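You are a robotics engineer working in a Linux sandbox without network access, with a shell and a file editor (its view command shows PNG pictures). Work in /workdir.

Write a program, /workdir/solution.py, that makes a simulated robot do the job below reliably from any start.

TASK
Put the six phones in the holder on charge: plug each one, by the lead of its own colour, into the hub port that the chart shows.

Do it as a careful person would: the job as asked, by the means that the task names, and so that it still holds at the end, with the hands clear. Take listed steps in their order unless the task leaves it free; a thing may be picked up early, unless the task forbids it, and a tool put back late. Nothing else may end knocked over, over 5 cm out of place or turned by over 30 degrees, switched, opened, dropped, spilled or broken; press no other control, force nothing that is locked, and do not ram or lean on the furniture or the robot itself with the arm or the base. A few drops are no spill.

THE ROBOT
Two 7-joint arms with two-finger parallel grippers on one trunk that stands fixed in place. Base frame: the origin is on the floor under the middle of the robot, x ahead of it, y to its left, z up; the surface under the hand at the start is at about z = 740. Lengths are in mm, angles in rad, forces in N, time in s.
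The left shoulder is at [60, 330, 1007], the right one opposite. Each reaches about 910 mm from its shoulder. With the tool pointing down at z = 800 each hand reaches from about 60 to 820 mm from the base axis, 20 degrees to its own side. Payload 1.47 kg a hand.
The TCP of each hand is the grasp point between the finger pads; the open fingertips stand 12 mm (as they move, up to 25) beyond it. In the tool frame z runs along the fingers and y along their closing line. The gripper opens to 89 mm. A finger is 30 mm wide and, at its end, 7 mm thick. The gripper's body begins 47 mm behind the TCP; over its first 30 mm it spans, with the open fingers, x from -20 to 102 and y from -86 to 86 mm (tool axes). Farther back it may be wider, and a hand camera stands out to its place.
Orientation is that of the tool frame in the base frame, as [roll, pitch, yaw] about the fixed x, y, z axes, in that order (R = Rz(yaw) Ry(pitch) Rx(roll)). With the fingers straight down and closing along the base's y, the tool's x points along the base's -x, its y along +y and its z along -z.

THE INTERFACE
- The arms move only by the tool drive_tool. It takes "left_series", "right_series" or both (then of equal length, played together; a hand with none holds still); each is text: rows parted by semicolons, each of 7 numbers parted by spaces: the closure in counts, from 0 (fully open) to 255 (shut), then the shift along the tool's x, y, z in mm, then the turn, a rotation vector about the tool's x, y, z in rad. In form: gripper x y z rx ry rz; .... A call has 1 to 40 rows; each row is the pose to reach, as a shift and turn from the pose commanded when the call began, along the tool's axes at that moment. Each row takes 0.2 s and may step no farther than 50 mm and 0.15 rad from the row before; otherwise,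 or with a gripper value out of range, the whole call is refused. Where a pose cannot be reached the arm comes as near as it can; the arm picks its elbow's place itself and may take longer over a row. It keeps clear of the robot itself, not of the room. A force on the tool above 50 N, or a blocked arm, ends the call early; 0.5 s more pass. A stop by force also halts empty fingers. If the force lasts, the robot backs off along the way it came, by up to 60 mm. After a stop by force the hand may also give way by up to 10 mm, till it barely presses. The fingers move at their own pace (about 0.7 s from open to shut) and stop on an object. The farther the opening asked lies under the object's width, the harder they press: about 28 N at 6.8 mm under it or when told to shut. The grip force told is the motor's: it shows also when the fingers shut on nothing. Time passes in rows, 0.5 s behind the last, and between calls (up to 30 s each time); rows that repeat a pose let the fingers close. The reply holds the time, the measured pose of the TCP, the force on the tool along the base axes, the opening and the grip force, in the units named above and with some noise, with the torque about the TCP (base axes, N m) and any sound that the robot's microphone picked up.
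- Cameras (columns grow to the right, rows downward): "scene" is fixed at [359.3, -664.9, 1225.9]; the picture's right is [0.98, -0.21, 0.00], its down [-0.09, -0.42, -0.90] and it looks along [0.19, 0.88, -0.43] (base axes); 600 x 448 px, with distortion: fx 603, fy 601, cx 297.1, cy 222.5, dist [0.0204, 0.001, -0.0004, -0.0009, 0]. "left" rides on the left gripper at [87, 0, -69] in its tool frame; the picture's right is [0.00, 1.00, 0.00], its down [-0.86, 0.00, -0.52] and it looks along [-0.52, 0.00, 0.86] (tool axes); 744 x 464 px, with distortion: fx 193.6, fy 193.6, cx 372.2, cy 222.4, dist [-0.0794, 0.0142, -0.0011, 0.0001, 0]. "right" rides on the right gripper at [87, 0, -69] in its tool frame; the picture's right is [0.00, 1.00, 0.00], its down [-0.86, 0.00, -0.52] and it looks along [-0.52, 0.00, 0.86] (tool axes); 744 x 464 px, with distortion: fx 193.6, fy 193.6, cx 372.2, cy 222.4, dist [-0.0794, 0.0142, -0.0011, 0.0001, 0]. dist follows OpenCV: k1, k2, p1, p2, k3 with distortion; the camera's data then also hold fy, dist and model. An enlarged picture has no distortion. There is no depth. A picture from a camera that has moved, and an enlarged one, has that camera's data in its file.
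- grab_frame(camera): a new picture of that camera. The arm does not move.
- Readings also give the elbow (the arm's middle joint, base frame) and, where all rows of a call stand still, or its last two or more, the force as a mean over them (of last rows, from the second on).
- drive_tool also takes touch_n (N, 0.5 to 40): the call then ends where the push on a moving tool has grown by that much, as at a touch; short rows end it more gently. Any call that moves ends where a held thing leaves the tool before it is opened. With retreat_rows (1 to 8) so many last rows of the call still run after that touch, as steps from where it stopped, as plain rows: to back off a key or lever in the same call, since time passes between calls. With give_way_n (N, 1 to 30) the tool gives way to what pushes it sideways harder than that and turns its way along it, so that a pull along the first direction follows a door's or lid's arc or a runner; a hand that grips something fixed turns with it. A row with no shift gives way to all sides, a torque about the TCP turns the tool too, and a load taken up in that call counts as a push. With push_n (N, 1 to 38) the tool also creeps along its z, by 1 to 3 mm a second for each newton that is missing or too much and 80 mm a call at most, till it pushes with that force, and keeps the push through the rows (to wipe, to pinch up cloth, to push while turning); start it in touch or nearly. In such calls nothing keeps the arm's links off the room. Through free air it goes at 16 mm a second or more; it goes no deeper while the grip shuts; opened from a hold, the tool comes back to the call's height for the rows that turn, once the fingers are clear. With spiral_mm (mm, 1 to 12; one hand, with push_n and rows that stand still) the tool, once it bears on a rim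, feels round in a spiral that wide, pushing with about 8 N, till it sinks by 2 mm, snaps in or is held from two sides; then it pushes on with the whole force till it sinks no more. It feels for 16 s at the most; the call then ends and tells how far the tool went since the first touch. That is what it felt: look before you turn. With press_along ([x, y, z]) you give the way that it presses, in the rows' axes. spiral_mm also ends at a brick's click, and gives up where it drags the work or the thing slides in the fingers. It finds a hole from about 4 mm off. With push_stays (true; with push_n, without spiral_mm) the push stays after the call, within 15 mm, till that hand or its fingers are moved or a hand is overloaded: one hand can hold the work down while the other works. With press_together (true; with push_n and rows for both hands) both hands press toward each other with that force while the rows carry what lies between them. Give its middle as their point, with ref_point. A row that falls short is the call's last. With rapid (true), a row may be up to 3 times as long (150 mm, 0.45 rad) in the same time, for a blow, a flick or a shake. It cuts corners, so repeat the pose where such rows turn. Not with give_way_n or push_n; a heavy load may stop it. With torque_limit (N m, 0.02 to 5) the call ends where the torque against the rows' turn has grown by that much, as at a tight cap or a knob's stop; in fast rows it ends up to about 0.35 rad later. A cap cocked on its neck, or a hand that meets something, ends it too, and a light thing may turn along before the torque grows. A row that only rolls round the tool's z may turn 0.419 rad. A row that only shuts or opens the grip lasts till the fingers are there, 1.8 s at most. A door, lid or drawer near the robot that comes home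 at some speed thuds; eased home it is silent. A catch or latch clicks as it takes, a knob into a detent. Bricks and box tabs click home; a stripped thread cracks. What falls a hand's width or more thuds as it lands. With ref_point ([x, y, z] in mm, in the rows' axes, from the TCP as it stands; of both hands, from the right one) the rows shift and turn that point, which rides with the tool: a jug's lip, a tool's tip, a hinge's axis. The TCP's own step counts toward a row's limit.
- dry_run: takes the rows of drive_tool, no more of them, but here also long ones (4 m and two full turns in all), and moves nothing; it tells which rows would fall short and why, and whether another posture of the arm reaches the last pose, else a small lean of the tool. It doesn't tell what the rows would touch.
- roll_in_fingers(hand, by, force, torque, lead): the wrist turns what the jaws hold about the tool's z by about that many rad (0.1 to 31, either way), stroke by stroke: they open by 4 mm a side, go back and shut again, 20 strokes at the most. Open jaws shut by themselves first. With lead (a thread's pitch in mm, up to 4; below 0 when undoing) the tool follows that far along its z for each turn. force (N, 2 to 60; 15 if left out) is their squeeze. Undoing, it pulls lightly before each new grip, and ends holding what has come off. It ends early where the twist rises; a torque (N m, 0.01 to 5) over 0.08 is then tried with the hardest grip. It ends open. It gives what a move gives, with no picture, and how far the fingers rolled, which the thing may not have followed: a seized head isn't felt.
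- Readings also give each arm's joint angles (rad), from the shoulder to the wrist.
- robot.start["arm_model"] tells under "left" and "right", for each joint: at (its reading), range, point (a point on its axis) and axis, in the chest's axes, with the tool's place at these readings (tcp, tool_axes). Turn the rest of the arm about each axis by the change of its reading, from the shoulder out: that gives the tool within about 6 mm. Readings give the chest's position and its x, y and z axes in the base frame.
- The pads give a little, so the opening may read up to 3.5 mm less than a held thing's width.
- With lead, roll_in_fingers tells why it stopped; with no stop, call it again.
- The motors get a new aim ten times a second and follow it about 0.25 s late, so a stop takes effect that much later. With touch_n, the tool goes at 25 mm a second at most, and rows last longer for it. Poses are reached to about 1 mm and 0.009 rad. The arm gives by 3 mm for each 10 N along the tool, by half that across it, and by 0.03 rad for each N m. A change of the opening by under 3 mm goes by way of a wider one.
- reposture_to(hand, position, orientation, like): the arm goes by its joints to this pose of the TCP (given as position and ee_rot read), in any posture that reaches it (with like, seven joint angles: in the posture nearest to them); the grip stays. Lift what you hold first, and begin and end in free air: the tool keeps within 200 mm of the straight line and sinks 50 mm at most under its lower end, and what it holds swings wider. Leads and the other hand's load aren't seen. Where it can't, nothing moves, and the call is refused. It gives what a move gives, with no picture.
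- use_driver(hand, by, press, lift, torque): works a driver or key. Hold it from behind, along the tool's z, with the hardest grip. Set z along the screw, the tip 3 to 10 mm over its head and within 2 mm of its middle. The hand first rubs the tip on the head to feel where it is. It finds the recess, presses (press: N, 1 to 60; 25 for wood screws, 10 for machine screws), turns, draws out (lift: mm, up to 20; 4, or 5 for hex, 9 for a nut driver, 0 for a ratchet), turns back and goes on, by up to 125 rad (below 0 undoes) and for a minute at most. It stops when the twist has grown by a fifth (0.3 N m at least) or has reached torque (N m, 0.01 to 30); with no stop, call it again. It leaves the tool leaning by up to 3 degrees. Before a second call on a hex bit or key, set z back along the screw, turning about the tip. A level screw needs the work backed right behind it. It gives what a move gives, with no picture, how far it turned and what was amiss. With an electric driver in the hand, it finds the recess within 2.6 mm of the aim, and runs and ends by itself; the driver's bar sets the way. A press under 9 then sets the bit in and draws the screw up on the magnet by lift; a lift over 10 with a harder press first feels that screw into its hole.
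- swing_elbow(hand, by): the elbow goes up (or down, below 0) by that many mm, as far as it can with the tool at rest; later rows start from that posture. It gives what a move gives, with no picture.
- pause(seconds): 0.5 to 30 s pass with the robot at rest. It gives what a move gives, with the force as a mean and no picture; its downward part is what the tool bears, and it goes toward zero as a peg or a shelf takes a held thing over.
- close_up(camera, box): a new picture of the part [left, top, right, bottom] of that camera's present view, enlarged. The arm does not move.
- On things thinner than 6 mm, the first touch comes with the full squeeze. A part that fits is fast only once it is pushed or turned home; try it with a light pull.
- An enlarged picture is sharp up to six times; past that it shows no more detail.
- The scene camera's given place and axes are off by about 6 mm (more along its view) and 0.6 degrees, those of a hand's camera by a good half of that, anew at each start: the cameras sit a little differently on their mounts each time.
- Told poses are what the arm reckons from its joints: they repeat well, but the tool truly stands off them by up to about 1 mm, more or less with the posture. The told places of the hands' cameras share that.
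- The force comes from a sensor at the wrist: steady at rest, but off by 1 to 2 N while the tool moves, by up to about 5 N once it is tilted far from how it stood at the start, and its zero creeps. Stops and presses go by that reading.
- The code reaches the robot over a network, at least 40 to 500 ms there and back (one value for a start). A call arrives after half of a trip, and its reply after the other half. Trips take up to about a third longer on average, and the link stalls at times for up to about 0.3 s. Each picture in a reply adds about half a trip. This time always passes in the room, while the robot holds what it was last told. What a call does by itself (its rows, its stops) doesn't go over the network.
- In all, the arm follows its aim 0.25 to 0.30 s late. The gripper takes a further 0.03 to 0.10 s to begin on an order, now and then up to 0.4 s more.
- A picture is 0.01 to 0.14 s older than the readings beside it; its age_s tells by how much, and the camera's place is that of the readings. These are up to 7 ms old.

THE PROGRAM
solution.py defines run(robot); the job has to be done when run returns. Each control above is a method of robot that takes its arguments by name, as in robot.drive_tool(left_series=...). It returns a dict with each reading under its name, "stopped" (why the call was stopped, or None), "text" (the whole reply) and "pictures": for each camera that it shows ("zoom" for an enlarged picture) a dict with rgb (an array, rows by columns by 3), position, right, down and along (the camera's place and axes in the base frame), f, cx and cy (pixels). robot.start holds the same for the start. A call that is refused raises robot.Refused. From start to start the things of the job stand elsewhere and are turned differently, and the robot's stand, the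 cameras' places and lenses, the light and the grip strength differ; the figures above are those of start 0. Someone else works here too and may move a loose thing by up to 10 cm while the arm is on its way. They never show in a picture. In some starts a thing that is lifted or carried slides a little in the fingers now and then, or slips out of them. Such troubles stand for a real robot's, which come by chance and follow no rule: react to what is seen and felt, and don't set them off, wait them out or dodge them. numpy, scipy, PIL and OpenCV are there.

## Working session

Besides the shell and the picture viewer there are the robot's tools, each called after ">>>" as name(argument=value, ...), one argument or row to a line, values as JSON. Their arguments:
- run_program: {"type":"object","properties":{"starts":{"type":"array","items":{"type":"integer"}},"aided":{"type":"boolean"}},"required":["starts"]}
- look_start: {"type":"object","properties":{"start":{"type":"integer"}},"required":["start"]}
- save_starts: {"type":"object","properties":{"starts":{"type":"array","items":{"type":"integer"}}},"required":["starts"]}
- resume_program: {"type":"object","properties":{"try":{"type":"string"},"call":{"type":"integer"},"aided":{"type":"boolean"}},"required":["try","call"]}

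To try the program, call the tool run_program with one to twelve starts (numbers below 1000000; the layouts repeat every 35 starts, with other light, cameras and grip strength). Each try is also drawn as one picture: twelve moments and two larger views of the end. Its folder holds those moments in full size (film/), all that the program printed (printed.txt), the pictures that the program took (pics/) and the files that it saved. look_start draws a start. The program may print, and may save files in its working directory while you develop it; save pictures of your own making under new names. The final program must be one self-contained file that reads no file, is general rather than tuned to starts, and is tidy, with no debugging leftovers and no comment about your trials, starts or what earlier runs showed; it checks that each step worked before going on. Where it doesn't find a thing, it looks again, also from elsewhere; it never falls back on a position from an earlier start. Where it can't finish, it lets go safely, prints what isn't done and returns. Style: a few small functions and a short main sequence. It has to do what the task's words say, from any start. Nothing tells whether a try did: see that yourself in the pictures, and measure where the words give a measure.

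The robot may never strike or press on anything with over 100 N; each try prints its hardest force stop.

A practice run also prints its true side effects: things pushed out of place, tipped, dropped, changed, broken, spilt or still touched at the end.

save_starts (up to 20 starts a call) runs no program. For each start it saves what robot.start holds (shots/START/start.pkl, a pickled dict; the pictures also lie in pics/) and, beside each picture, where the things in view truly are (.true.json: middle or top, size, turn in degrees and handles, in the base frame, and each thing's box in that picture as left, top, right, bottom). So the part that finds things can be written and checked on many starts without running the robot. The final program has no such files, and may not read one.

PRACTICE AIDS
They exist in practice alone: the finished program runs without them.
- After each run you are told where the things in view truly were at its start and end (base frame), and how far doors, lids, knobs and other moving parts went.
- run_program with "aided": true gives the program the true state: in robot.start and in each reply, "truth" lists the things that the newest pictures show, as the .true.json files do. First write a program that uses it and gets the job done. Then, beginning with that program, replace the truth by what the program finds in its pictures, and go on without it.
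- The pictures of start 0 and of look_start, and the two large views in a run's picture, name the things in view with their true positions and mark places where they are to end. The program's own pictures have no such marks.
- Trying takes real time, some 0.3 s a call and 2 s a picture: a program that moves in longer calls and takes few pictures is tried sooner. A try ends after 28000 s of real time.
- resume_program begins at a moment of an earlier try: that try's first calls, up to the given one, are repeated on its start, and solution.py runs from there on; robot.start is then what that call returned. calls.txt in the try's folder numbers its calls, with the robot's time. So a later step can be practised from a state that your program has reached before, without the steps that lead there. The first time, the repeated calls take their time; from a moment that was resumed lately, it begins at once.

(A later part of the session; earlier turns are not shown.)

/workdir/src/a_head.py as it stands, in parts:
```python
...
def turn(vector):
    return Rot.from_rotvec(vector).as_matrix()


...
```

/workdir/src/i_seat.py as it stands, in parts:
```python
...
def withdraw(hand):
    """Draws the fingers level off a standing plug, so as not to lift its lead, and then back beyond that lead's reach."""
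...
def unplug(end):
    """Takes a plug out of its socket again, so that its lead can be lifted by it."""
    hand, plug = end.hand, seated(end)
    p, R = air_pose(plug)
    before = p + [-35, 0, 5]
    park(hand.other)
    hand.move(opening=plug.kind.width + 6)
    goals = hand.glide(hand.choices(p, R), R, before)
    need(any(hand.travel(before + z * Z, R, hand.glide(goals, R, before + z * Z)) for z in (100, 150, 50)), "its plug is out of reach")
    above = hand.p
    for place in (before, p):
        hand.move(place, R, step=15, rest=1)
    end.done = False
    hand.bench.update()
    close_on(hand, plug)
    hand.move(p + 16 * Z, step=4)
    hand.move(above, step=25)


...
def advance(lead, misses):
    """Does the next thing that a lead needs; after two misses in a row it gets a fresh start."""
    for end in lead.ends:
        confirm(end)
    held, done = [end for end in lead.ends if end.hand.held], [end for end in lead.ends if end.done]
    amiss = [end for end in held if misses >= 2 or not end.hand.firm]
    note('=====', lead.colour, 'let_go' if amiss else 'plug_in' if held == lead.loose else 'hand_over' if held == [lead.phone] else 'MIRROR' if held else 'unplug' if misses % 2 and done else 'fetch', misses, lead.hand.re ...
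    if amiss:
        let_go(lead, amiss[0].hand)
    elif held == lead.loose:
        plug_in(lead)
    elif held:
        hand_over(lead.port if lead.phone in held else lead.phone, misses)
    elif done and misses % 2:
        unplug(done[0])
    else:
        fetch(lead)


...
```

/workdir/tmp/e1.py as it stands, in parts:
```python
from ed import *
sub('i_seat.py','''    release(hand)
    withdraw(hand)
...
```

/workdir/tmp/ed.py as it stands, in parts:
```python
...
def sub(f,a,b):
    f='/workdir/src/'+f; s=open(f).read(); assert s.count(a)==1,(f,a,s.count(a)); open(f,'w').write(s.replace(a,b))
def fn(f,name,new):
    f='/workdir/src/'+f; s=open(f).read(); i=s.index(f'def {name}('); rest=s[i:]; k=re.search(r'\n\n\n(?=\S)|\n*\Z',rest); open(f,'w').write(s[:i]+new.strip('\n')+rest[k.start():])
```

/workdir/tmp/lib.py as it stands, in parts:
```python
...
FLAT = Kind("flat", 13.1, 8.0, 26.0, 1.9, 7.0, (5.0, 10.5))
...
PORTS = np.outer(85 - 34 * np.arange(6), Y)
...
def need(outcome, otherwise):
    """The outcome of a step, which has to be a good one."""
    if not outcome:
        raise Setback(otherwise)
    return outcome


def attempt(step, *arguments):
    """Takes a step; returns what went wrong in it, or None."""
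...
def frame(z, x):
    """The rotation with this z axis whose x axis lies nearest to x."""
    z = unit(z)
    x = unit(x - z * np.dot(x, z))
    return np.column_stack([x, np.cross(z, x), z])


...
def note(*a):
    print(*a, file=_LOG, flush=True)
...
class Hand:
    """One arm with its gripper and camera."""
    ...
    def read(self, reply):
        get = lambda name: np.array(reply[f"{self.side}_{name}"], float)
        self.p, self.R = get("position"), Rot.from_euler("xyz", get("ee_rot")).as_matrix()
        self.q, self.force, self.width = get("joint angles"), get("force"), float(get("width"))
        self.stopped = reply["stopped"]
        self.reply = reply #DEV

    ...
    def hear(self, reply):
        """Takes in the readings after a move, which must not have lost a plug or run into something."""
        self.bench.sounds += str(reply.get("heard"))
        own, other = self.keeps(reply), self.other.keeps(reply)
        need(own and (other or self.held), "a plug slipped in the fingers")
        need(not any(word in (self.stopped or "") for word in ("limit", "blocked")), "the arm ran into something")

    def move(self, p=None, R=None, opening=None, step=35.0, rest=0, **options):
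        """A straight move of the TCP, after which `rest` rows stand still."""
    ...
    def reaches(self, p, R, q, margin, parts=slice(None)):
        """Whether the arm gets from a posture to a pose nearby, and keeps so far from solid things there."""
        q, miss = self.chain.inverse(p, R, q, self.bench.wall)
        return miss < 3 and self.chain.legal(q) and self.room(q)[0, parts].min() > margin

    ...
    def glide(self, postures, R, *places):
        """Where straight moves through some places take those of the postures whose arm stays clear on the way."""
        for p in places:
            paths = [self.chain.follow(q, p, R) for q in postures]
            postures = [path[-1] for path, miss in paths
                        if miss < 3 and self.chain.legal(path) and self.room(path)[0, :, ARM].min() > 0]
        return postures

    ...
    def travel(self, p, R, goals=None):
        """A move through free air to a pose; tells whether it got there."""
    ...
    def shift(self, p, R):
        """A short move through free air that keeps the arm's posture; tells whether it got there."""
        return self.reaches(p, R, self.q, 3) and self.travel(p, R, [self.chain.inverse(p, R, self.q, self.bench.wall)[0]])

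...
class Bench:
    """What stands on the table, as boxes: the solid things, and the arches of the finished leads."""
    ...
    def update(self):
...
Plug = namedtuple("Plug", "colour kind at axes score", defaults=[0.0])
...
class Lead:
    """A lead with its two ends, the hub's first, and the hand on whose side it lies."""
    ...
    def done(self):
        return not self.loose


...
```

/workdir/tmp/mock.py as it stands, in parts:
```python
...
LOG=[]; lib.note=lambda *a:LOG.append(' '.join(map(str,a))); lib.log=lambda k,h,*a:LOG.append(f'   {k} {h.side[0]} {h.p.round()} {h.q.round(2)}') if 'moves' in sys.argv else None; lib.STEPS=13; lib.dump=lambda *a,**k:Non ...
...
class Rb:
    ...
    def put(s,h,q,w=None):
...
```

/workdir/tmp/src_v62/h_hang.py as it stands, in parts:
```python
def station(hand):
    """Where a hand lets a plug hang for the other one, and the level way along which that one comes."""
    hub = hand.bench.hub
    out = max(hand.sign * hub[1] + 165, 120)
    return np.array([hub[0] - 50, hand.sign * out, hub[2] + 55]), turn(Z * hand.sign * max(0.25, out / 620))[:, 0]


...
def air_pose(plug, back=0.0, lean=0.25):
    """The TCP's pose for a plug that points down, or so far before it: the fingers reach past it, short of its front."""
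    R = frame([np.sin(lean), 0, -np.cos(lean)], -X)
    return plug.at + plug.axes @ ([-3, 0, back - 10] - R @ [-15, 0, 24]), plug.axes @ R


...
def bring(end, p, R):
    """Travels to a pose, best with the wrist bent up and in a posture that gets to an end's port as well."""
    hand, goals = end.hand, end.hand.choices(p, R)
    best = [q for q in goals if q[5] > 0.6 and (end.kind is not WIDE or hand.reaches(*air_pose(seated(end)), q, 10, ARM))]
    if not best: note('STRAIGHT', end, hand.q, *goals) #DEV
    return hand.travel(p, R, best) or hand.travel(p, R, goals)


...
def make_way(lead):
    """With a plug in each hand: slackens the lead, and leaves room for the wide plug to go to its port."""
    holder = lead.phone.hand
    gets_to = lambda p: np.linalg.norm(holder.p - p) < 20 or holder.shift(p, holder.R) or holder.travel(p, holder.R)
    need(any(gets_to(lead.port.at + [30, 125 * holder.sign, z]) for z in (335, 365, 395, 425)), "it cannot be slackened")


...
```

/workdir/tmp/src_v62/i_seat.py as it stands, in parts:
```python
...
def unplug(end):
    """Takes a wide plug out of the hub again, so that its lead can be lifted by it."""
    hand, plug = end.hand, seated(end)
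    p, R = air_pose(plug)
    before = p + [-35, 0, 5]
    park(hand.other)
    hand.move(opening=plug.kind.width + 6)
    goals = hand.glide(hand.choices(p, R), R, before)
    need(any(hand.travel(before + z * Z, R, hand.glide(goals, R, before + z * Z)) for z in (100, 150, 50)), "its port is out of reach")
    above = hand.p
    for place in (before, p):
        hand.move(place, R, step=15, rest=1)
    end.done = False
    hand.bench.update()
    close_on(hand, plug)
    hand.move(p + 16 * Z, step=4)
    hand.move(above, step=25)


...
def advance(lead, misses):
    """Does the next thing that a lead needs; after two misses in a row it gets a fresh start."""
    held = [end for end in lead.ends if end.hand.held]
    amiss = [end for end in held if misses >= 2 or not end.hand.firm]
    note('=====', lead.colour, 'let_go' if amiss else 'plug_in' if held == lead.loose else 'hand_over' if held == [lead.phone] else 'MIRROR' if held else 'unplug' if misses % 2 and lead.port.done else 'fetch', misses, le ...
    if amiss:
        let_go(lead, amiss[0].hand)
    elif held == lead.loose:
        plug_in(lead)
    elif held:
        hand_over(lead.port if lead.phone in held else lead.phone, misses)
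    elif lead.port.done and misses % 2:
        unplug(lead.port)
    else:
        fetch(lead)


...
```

View /workdir/tmp/a.png

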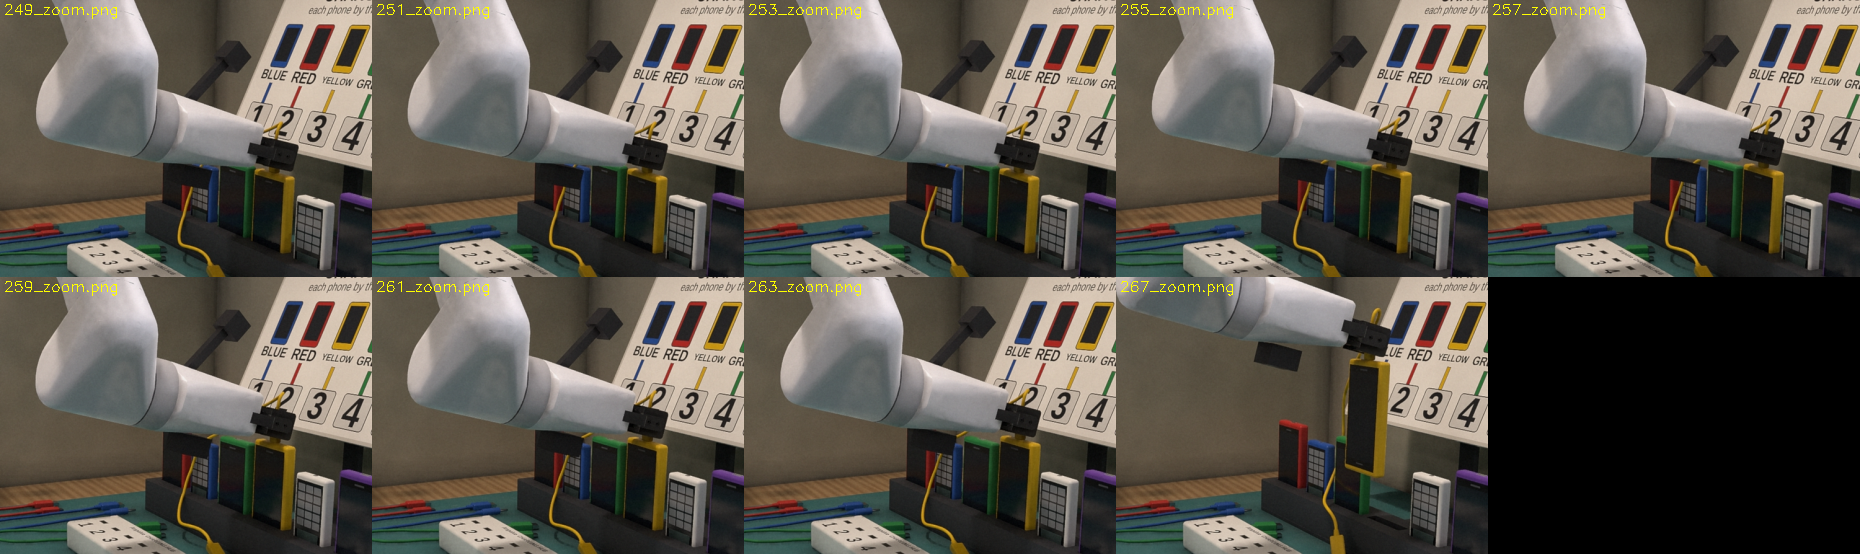

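```bash
cd /workdir && export PYTHONPATH=$PYTHONPATH:/workdir:/workdir/tmp && python3 - <<'EOF'
from ed import *
sub('i_seat.py','''    """Takes a plug out of its socket again, so that its lead can be lifted by it."""''','''    """Takes a wide plug out of the hub again, so that its lead can be lifted by it."""''')
sub('i_seat.py','"its plug is out of reach"','"its port is out of reach"')
sub('i_seat.py','''    held, done = [end for end in lead.ends if end.hand.held], [end for end in lead.ends if end.done]
''','''    held = [end for end in lead.ends if end.hand.held]
''')
sub('i_seat.py',"'unplug' if misses % 2 and done","'unplug' if misses % 2 and lead.port.done")
sub('i_seat.py','''    elif done and misses % 2:
        unplug(done[0])
''','''    elif lead.port.done and misses % 2:
        unplug(lead.port)
''')
EOF
python3 lg.py 031_start39 203 7 q | cut -c1-210 | grep -v "^ repo" | head -90
```

```text
yellow let_go 0 499.3 call 203
NOROUTE left [-1.83 -0.65 1.52 1.8 1.17 1.8 0.96] [1.19 0.53 -1.13 1.75 -2.69 -0.95 0.27]
 move l t=518.2 p=[494.3 196.1 786. ] F=[-0.2 0.3 -0.3] w=15.9 q=[0.32 0.52 0.15 1.89 2.7 -0.6 1.12] 
 move l t=520.1 p=[494. 195.1 768. ] F=[-0.1 0.4 0.5] w=15.9 q=[0.34 0.56 0.13 1.9 2.68 -0.56 1.14] {'touch_n': 3} stopped in row 5 (left hand): the force on the tool changed by as much as was asked; 
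 move l t=521.4 p=[494. 195.1 768. ] F=[0.2 0.2 -0.2] w=21.9 q=[0.34 0.56 0.13 1.9 2.68 -0.56 1.14] 
 move l t=523.2 p=[493.5 194.8 914.9] F=[-0.3 0.6 -0.4] w=21.6 q=[0.2 0.34 0.27 1.76 2.81 -0.9 0.95] 
yellow hand_over 0 523.2 call 217
 move l t=524.5 p=[493.9 194.9 915. ] F=[0.1 0.7 -0.3] w=50.8 q=[0.2 0.34 0.27 1.76 2.81 -0.9 0.95] 
 move r t=539.5 p=[500. -71.8 1261.1] F=[0.4 0.1 -0.5] w=12.7 q=[0.61 -0.11 0.13 1.52 -0.52 1.38 -2.14] 
 move r t=542.8 p=[537.9 -146.1 1262. ] F=[0. 0.3 0.1] w=12.7 q=[0.54 -0.17 0.02 1.6 -0.47 1.26 -2.3 ] 
hang 552.6 0.00589
hang 554.4 0.0
 move l t=556.0 p=[377.9 -105.6 905.4] F=[0.2 1.1 0.6] w=50.8 q=[1.19 0.22 0.07 2.37 -1.94 1.08 2.62] 
pair (array([-5.4, -24.4, 16.1]), array([0.45, -0.41, 0.02]), 0.82, 'TRUE [494.0, -161.0, 861.0] yaw -132.0 tilt 27 z [837.0, 884.0] err [-0. -0.4 -0.7]')
near 0.25 [0.48 -0.45 0.03] 0.72 TRUE [494.0, -161.0, 861.0] yaw -132.0 tilt 27 z [837.0, 884.0] err [-0.9 -0.1 0.2]
 move l t=560.4 p=[490.3 -156.3 873.6] F=[0.3 -0.5 -0.1] w=50.8 q=[0.53 0.5 0.27 1.81 -2.49 0.08 2.53] 
 move l t=561.9 p=[490.1 -156.3 873.7] F=[0.7 -0.3 0. ] w=16.7 q=[0.53 0.5 0.27 1.82 -2.49 0.08 2.54] 
width 16.7
yellow let_go 0 561.9 call 242
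 move l t=563.1 p=[490.1 -156.3 873.7] F=[0.7 -0.2 0. ] w=22.4 q=[0.53 0.5 0.27 1.82 -2.49 0.08 2.54] 
 move l t=564.1 p=[458.1 -121.7 911. ] F=[0.6 0.1 -0.1] w=22.4 q=[0.47 0.3 0.32 1.99 -2.51 0.04 2.58] 
yellow hand_over 0 564.1 call 244
 move l t=565.4 p=[457.9 -122.3 911.3] F=[0.7 -0.1 -0.2] w=50.5 q=[0.47 0.3 0.31 1.99 -2.49 0.04 2.57] 
 move l t=566.3 p=[457.9 -122.3 914.3] F=[0.8 -0.1 -0.3] w=50.5 q=[0.48 0.3 0.3 1.98 -2.48 0.03 2.55] 
 move r t=576.1 p=[537.5 -145.5 1260.8] F=[0.3 0.1 0.3] w=12.7 q=[0.54 -0.17 0.02 1.6 -0.47 1.26 -2.29] 
 move r t=577.8 p=[537.7 -145.6 1260.7] F=[0.6 0.3 -0.7] w=12.7 q=[0.54 -0.17 0.01 1.6 -0.46 1.26 -2.3 ] 
hang 587.6 0.00585
hang 589.4 0.0
 move l t=591.0 p=[378.4 -104.7 904.5] F=[0.6 0.8 0.7] w=50.5 q=[1.16 0.22 0.09 2.37 -1.94 1.08 2.6 ] 
pair (array([-0.5, -29.8, 16. ]), array([0.43, -0.42, 0.03]), 0.85, 'TRUE [499.0, -166.0, 861.0] yaw -131.0 tilt 26 z [837.0, 884.0] err [0.1 -0.7 -0.9]')
near 0.25 [0.49 -0.43 0.05] 0.67 TRUE [499.0, -165.0, 860.0] yaw -131.0 tilt 26 z [836.0, 883.0] err [-1.9 -0.7 1.6]
 move l t=595.4 p=[494.7 -160.8 874.1] F=[0.9 -0.3 0. ] w=50.5 q=[0.46 0.53 0.36 1.8 -2.56 0.1 2.57] 
 move l t=596.9 p=[494.6 -160.8 874. ] F=[1.1 -0.3 -0.1] w=15.9 q=[0.46 0.53 0.36 1.8 -2.56 0.1 2.57] 
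width 15.9
yellow plug_in 0 596.9 call 269
NOTRAVEL right [572.94 -79.09 1111.27] [-0.78 0.24 0.58 0.2 0.97 -0.14 -0.59 0. -0.8 ] 0
NOTRAVEL right [572.94 -79.09 1141.27] [-0.78 0.24 0.58 0.2 0.97 -0.14 -0.59 0. -0.8 ] 0
NOTRAVEL right [572.94 -79.09 1171.27] [-0.78 0.24 0.58 0.2 0.97 -0.14 -0.59 0. -0.8 ] 0
NOTRAVEL right [572.94 -79.09 1201.27] [-0.78 0.24 0.58 0.2 0.97 -0.14 -0.59 0. -0.8 ] 0
SETBACK it cannot be slackened
yellow plug_in 1 596.9 call 270
NOTRAVEL right [572.94 -79.09 1111.27] [-0.78 0.24 0.58 0.2 0.97 -0.14 -0.59 0. -0.8 ] 0
NOTRAVEL right [572.94 -79.09 1141.27] [-0.78 0.24 0.58 0.2 0.97 -0.14 -0.59 0. -0.8 ] 0
NOTRAVEL right [572.94 -79.09 1171.27] [-0.78 0.24 0.58 0.2 0.97 -0.14 -0.59 0. -0.8 ] 0
NOTRAVEL right [572.94 -79.09 1201.27] [-0.78 0.24 0.58 0.2 0.97 -0.14 -0.59 0. -0.8 ] 0
SETBACK it cannot be slackened
yellow let_go 2 596.9 call 271
 move l t=599.9 p=[494.6 -160.8 874. ] F=[0.8 -0.3 -0.2] w=21.6 q=[0.46 0.53 0.36 1.8 -2.56 0.1 2.57] 
 move l t=601.0 p=[462.2 -125.3 909.6] F=[0.9 0.2 -0.3] w=21.6 q=[0.32 0.34 0.48 1.99 -2.56 0.09 2.59] 
```

```bash
cd /workdir && export PYTHONPATH=$PYTHONPATH:/workdir:/workdir/tmp && grep -c "cannot be slackened" runs/02[1238]_*/log.txt | grep -v ":0"; python3 - <<'EOF'
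from ed import *
fn('h_hang.py','make_way','''def make_way(lead):
    """With a plug in each hand: slackens the lead, if need be after setting the wide plug upright at the station."""
    holder, end, (spot, way) = lead.phone.hand, lead.port, station(lead.phone.hand)
    gets_to = lambda p: np.linalg.norm(holder.p - p) < 20 or holder.shift(p, holder.R) or holder.travel(p, holder.R)
    lowers = lambda: any(gets_to(end.at + [30, 125 * holder.sign, z]) for z in (335, 365, 395, 425))
    upright = air_pose(Plug(end.colour, end.kind, spot + 30 * Z, frame(-way, -Z)))
    need(lowers() or bring(end, *upright) and lowers(), "it cannot be slackened")
''')
EOF
./mk.sh; sed -n 1,200p tmp/mock.py | cut -c1-200
```

```text
runs/021_start45/log.txt:4
runs/021_start62/log.txt:6
"""kinematic dry run of the whole job with perfect sight: python3 tmp/mock.py [starts] [swap]"""
from dv import *
import json, time, re
LOG=[]; lib.note=lambda *a:LOG.append(' '.join(map(str,a))); lib.log=lambda k,h,*a:LOG.append(f'   {k} {h.side[0]} {h.p.round()} {h.q.round(2)}') if 'moves' in sys.argv else None; lib.STEPS=13; lib.du
ONLY=[a for a in sys.argv if a in PAINTS]
HUBS={14:(393,80),26:(493,130),27:(543,80),0:(543,130),30:(543,130),**{k:(493,80) for k in (2,9,12,13,15,17,24,25,29)}}
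LAY,CO=lay_out,close_on; MODE=next((a for a in sys.argv if a in ('lay','far','mirror','unplug','slip')),'')
class Rb:
    class Refused(Exception): pass
    def __init__(s,st): s.start=pickle.load(open(f'/workdir/shots/{st}/start.pkl','rb')); s.r=dict(s.start); s.calls=0; s.gap=1e9; s.taut=0; s.worst=''; s.out=-1e9; s.where=''
    def put(s,h,q,w=None):
        for qq in np.linspace(h.q,q,8):
            a,ra=h.chain.balls(qq,20); b,rb=h.other.chain.balls(h.other.q,20); g=(np.linalg.norm(a[:,None]-b,axis=-1)-ra[:,None]-rb).min()
            if g<s.gap: s.gap=g; G=np.linalg.norm(a[:,None]-b,axis=-1)-ra[:,None]-rb; i,j=np.unravel_index(G.argmin(),G.shape); s.worst=[l.split()[2] for l in LOG if l.startswith('==')][-1:]+[h.side[0
            p,R=h.chain.forward(qq)[:2]
            o=h.chain.outermost(qq)-h.bench.wall
            if o>s.out: s.out=o; s.where=[l.split()[2] for l in LOG if l.startswith('==')][-1:]
            if s.lead:
                rears=[]
                for e in s.lead.ends:
                    if e.done: rears.append(e.at+50*Z)
                    elif e.hand.held:
                        pp,RR=(p,R) if e.hand is h else (e.hand.p,e.hand.R); rears.append(pp+RR@(e.hand.held.at-50*e.hand.held.axes[:,0]))
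                if len(rears)==2 and not s.fresh:
                    s.taut=max(s.taut,np.linalg.norm(rears[0]-rears[1]))
                    if np.linalg.norm(rears[0]-rears[1])>340: LOG.append(f'TAUT {h.side} {[e.done for e in s.lead.ends]}')
        if np.abs(q-h.q).max()>0.02: s.fresh=False
        s.r[h.side+'_position']=p; s.r[h.side+'_ee_rot']=Rot.from_matrix(R).as_euler('xyz'); s.r[h.side+'_joint angles']=q
        if w is not None: s.r[h.side+'_width']=w
        s.calls+=1; s.r['stopped']=None; s.r['heard']=''; return s.r
    def reposture_to(s,hand,position,like,orientation): return s.put(s.h[hand],np.array(like))
    def pause(s,seconds): return s.r
    def grab_frame(s,camera): return {'pictures':{'scene':s.start['pictures']['scene']}}
    def drive_tool(s,**k):
        side='left' if 'left_series' in k else 'right'; h=s.h[side]; v=np.array(k[side+'_series'].split(';')[-1].split(),float)
        p,R=h.p+h.R@v[1:4],h.R@turn(v[4:]); q=h.q
        path,miss=h.chain.follow(q,p,R); q=path[-1]
        if miss>3 or not ((path>h.chain.range[:,0]+0.03)&(path<h.chain.range[:,1]-0.03)).all(): LOG.append(f'SHORT {side} {miss:.0f} '+[l.split()[2] for l in LOG if l.startswith('==')][-1]+str(q.round
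        w=88.7*(1-v[0]/255)
        if v[0]==255:
            w=(h.held.kind if h.held else s.kind).width
            if h.width>w+2: s.fresh=True
        r=s.put(h,q,w)
        if 'push_n' in k: r['heard']='snap'
        return r
def job(st,swap=False):
    LOG.clear(); rb=Rb(st); b=Bench(); b.hub=np.array([*HUBS.get(st,(543,30)),775.]); L,Rr=[Hand(rb,s,b) for s in ('left','right')]; L.other,Rr.other=Rr,L; rb.h={'left':L,'right':Rr}; rb.lead=None
    for h in (L,Rr): h.hear(rb.put(h,h.q)); h.look=lambda *a:None
    b.leads=[Lead(L if y>0 else Rr,c,b.hub+PORTS[n-1],b.hub+[161,y,z],k) for c,k,y,z,n in (('yellow',FLAT,-37,100,3),('green',FLAT,37,100,4),('white',ROUND,-111,84,6),('blue',ROUND,111,84,1),('purple'
    b.update(); T={t['name']:t for f in glob.glob(f'/workdir/shots/{st}/pics/*.true.json') for t in (lambda t:t if isinstance(t,list) else t['things'])(json.load(open(f)))}
    laid={}; rng=np.random.default_rng(st+sum(int(a[4:]) for a in sys.argv if a.startswith('seed'))); rel={}
    def HP(v,c,kind,spot,way):
        h=next(e for l in b.leads if l.colour==c for e in l.ends if e.kind is not kind).hand; F=frame(Z,h.R[:,2])
        if c not in rel: rel[c]=(np.array([-35,0,-432])+rng.uniform(-1,1,3)*[22,35,18], turn(Z*rng.uniform(-1.57,1.57))@frame(-X,-Z)@turn([0,rng.uniform(-.35,.35),rng.uniform(-.6,.6)]))
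        return Plug(c,kind,h.p+F@rel[c][0],F@rel[c][1],0.8)
    def search(lead):
        hand=lead.hand; out=[]
        if lead.port.done: return []
        if lead.colour in laid:
            sg=laid[lead.colour]; mid=b.hub*[1,.5,1]+[-100,0,-31]
            out=[Plug(lead.colour,lead.phone.kind,mid+[0,270*sg,0],turn(Z*(sg*np.pi/2+rng.uniform(-.3,.3))),0.8),Plug(lead.colour,WIDE,mid+[0,-85*sg,0],turn(Z*(-sg*np.pi/2)),0.8)]
            spot=b.hub+[-70,220*hand.sign,-30]; park(hand.other); hand.aim(spot+300*Z,spot-40*X); out=out[MODE=='mirror':]
            return sorted(itertools.product(lead.loose,out),key=lambda w:detour(lead,*w))
        for nm,kind,dy in (('small',lead.phone.kind,-30),('wide',WIDE,0)):
            t=T.get(f'{lead.colour} {nm} plug') or dict(centre=T['purple charging lead']['centre']+np.array([120,dy,2]),yaw=-90)
            a=turn(Z*np.radians(t['yaw']+90)); out.append(Plug(lead.colour,kind,np.array(t['centre'])+13*a[:,0],a,0.8))
        spot=b.hub+[40,160*hand.sign,-30]; park(hand.other); hand.aim(spot+300*Z,spot-40*X)
        ways=sorted(itertools.product(lead.loose,out[MODE in ('lay','mirror','far'):]),key=lambda w:detour(lead,*w))
        return [w for w in ways if MODE not in ('lay','mirror') or w[0].hand is hand]
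    lib.search=search; lib.close_look=lambda lead,hand,p:p; lib.find_socket=lambda v,at,*a:(at,1); lib.feel_held=lambda *a:None; lib.still_view=lambda *a:None
    once=set()
    def sight_held(h):
        if MODE=='unplug' and h.held.kind is not WIDE and h.held.colour not in once: once.add(h.held.colour); h.firm=False
        if MODE=='slip' and h.held.kind is WIDE and h.held.colour not in once: once.add(h.held.colour); h.firm=False
        need(h.firm,'turned')
    lib.sight_held=sight_held
    for h in (L,Rr): h.look=lambda *a:None
    lib.hanging_plug=HP; lib.fit_plug=lambda v,p,*a:p
    def lay(h): laid[h.held.colour]=h.sign; LAY(h)
    lib.lay_out=lay
    def co(h,p): rb.kind=p.kind; CO(h,p)
    lib.close_on=co
    for h in (L,Rr): park(h)
    if 'quick' in sys.argv:
        for l in b.leads: laid[l.colour]=l.hand.sign; l.moved=True
    out=[]
    for lead in b.leads:
        if ONLY and lead.colour not in ONLY:
            for e in lead.ends: e.done=True
            b.update(); continue
        rb.lead=lead; rb.gap=1e9; rb.taut=0; rb.out=-1e9; n=len(LOG); connect(lead)
        fl=[l[:70] for l in LOG[n:] if re.match('SETB|TAUT|SHORT|STRAI|present.*None|lay [1-9]|NOTRAVEL.* [1-9]$|DROP|grip .*way=-1'+'|grip .* wide'*(MODE==''),l) and not (MODE in('unplug','slip') and
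        if fl or not lead.done or rb.gap<58 or rb.taut>340 or rb.out>-5: out.append(f"{lead.colour}{'' if lead.done else ' FAILED'} gap {rb.gap:.0f} {rb.worst if rb.gap<58 else ''} taut {rb.taut:.0f} 
    for h in (L,Rr):
        lib.sits=lambda *a:True
        if attempt(inspect,h): out.append('inspect failed')
    if 'log' in sys.argv: print('\n'.join(l[:500] for l in LOG))
    print(f'{st} {b.hub[:2]} calls {rb.calls}',*out,sep='\n    ' if out else ' ',flush=True)
if __name__=='__main__':
    import warnings; warnings.simplefilter('ignore')
    for st in [int(a) for a in sys.argv[1:] if a.isdigit()]: job(st,'swap' in sys.argv)
```

```bash
cd /workdir && export PYTHONPATH=$PYTHONPATH:/workdir:/workdir/tmp && cat > tmp/t_way.py <<'EOF'
import sys; sys.argv.append('moves')
from mock import *
import warnings; warnings.simplefilter('ignore')
rb=Rb(4); b=Bench(); b.hub=np.array([543,30,775.]); L,Rr=[Hand(rb,s,b) for s in ('left','right')]; L.other,Rr.other=Rr,L; rb.h={'left':L,'right':Rr}; rb.lead=None; LOG.append('== a b')
lead=Lead(Rr,'yellow',b.hub+PORTS[2],b.hub+[161,-37,100],FLAT); b.leads=[lead]; b.update()
L.hear(rb.put(L,np.array([0.46,0.53,0.36,1.8,-2.56,0.1,2.57]),15.9)); Rr.hear(rb.put(Rr,np.array([0.54,-0.17,0.01,1.6,-0.46,1.26,-2.3]),12.7))
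print(attempt(make_way,lead)); print('\n'.join(l[:150] for l in LOG))
EOF
python3 tmp/t_way.py; (timeout 500 python3 tmp/mock.py 14 0 log | grep -E "^withdraw|SHORT|^[0-9]|^    [a-z]" | cut -c1-200 | uniq -c > tmp/m1.txt &) ; timeout 500 python3 tmp/mock.py 26 1 log | grep -E "^withdraw|SHORT|^[0-9]|^    [a-z]" | cut -c1-200 | uniq -c > tmp/m2.txt; sleep 20; paste -sd' ' tmp/m1.txt | tr -s ' ' | sed 's/1 withdraw//g'; paste -sd' ' tmp/m2.txt | tr -s ' '| sed 's/1 withdraw//g'
```

```text
None
== a b
NOTRAVEL right [ 573.  -78. 1110.] [-0.78  0.24  0.58  0.2   0.97 -0.14 -0.6   0.01 -0.8 ] 0
NOTRAVEL right [ 573.  -78. 1140.] [-0.78  0.24  0.58  0.2   0.97 -0.14 -0.6   0.01 -0.8 ] 0
NOTRAVEL right [ 573.  -78. 1170.] [-0.78  0.24  0.58  0.2   0.97 -0.14 -0.6   0.01 -0.8 ] 0
NOTRAVEL right [ 573.  -78. 1200.] [-0.78  0.24  0.58  0.2   0.97 -0.14 -0.6   0.01 -0.8 ] 0
   repo l [ 484. -133.  883.] [ 1.07  0.45 -0.03  2.1  -2.12  0.94  2.63]
   repo r [ 573.  -78. 1110.] [ 0.57 -0.02  0.03  1.85 -0.59  0.94 -2.02]
  left -0.25  right -0.21  right -0.25  left -0.21  left -0.25  right -0.21  right -0.25 1 SHORT withdraw  left -0.25  right -0.21  right -0.25 1 SHORT withdraw 1 14 [393. 80.] calls 371 1 blue gap 137 taut 292 out -17 ['SHORT withdraw'] 1 red gap 136 taut 287 out -30 ['SHORT withdraw']  left -0.25  right -0.21  right -0.25  left -0.21  left -0.25  right -0.21  right -0.61  left -0.21  left -0.25  right -0.21  right -0.25  left -0.85 1 0 [543. 130.] calls 395 1 red gap 72 taut 282 out -30 ['grip left wide Grip(way=1, lean=0.21, roll=0)']
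  left -0.25  right -0.21  right -0.25  left -0.21  left -0.25  right -0.21  right -0.61 1 SHORT withdraw  left -0.25  right -0.21  right -0.25  left -0.97 1 26 [493. 130.] calls 367 1 yellow gap 50 ['plug_in', 'l', 17, 1, False, [466.0, 22.0, 1028.0], [514.0, 11.0, 1087.0]] taut 294 out -27 [] 1 blue gap 137 taut 292 out -30 ['SHORT withdraw']  left -0.25  right -0.21  right -0.25  left -0.21  left -0.25  right -0.21  right -0.25  left -0.21  left -0.25  right -0.21  right -0.25  left -0.21 1 1 [543. 30.] calls 383
```

```bash
cd /workdir && export PYTHONPATH=$PYTHONPATH:/workdir:/workdir/tmp && python3 - <<'EOF'
from ed import *
fn('i_seat.py','withdraw','''def withdraw(hand):
    """Draws the fingers level off a standing plug, so as not to lift its lead, and then back out of its way."""
    for shift in ([-40, 0, 4], [-25, 0, 35]):
        hand.move(hand.p + shift, step=12)
    away = np.minimum(hand.bench.hub + [-50, 0, 180] - hand.p, [-60, 0, 80]) * [1, 0, 1]
    for share, dip in itertools.product((1, 0.6), (0, 0.4, 0.8, 1.1)):
        place, R = hand.p + share * away, turn(Y * dip) @ hand.R
        if hand.reaches(place, R, hand.q, 10) and hand.glide([hand.q], R, place):
            note('withdraw', hand.side, share, dip) #DEV
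            return hand.move(place, R, step=20)
    note('SHORT withdraw') #DEV
''')
EOF
cat > mkfinal.sh <<'EOF'
#!/bin/bash
cd /workdir; cat src/a_head.py src/[b-y]_*.py | grep -v '#DEV$' | python3 -c "import sys; print(sys.stdin.read().rstrip())" > ${1:-solution.py}; python3 -m py_compile ${1:-solution.py}
EOF
chmod +x mkfinal.sh; ./mkfinal.sh tmp/final.py; wc tmp/final.py; awk 'length>120{print FILENAME":"FNR": "length": "$0}' tmp/final.py; python3 -m pyflakes tmp/final.py; python3 -m pycodestyle --version; python3 -c "import scipy,numpy,cv2;print(scipy.__version__,numpy.__version__,cv2.__version__)"
```

```text
 1445  9544 70019 tmp/final.py
tmp/final.py:140: 132:         arms = [(swivel, 0.3, *wrist) for swivel in (0, 0.9, -0.9) for wrist in wrists] + [(-1.1, 1, -2.3, 0.6), (1.1, 1, 2.3, 0.6)]
tmp/final.py:174: 121:     return np.vstack([np.linspace(a, b, count, endpoint=False) for a, b in zip(postures, postures[1:])] + [postures[-1]])
tmp/final.py:224: 126:             need(self.chain.outermost(path) < max(self.bench.wall, self.chain.outermost(self.q) + 1), "the elbow has no room")
tmp/final.py:320: 122:         return self.reaches(p, R, self.q, 3) and self.travel(p, R, [self.chain.inverse(p, R, self.q, self.bench.wall)[0]])
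tmp/final.py:564: 121:     alike = np.array([[cv2.matchTemplate(p, np.pad(g, 4), cv2.TM_CCOEFF_NORMED).max() for p in printed] for g in glyphs])
tmp/final.py:711: 121:             guess = Plug(colour, kind, middle + raised + way * (kind.length / 2 + shift), frame(Z, way) @ turn(X * roll))
tmp/final.py:712: 121:             fit = facing(view, fit_plug([view], guess, [5, 2, 5, 0.1, 0.2, 0.08] if roll else [5, 5, 2, 0.1, 0.08, 0.2]))
tmp/final.py:738: 122:     return [plug for plug in distinct(settle(view, colour, kinds, at, way) for at, way, _ in places) if plug.score > 0.45]
tmp/final.py:756: 124:             fits += [fit_plug(views, Plug(colour, kind, middle + 14 * down, frame(turn(down * roll) @ -way, down)), HANGING)
tmp/final.py:766: 128:     shape = view.sample(sheet(middle, *half, 0.2, *axes), cv2.fillConvexPoly(np.zeros(view.rgb.shape[:2], np.float32), hull, 1))
tmp/final.py:883: 127:     return find_socket(view, end.at, end.kind, end.face, 3)[1] < 0.85 and view.sample(body, view.paint(end.colour)).max() > 0.3
tmp/final.py:905: 122:     return (0.2 if lead.moved else 0.6) * (end is lead.port) + 0.35 * ((plug.kind is not end.kind) + (plug.kind is CABLE))
tmp/final.py:923: 128:     return sorted(itertools.product(lead.loose, found), key=lambda way: detour(lead, *way) + 0.5 * tries(way[1]) - way[1].score)
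tmp/final.py:955: 124:     """Takes a hand over the lead in the first of the ways that has a grip clear of everything; returns it and that grip."""
tmp/final.py:974: 122:         middle = middle_of(plug) - (view.eye - plug.at) / (view.eye - plug.at)[2] * (spans(plug)[1] - plug.kind.thick) / 2
tmp/final.py:986: 135:         if np.linalg.norm(plug.at - first.at) < 12 and plug.axes[:, 0] @ first.axes[:, 0] > 0.9 and grip in grips_for(lead, end, plug):
tmp/final.py:1043: 121:     """Lifts the held lead until it hangs free, and brings its lower plug, so far from the TCP, gently to the station."""
tmp/final.py:1084: 121:     """The TCP's pose for a plug that points down, or so far before it: the fingers reach past it, short of its front."""
tmp/final.py:1097: 122:     best = [q for q in goals if q[5] > 0.6 and (end.kind is not WIDE or hand.reaches(*air_pose(seated(end)), q, 10, ARM))]
tmp/final.py:1123: 126:     need(any(bring(end, p + side * hand.sign * np.cross(Z, way), R) for side in (80, -80)), "the other hand cannot get to it")
tmp/final.py:1281: 127:     """Takes an end's plug to where it hovers, in a posture that gets down from there, best with the lead on the inner side."""
tmp/final.py:1355: 135:     need(any(hand.travel(before + z * Z, R, hand.glide(goals, R, before + z * Z)) for z in (100, 150, 50)), "its port is out of reach")
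1.16.1 2.3.5 4.12.0
python3.13: No module named pyflakes
python3.13: No module named pycodestyle
```

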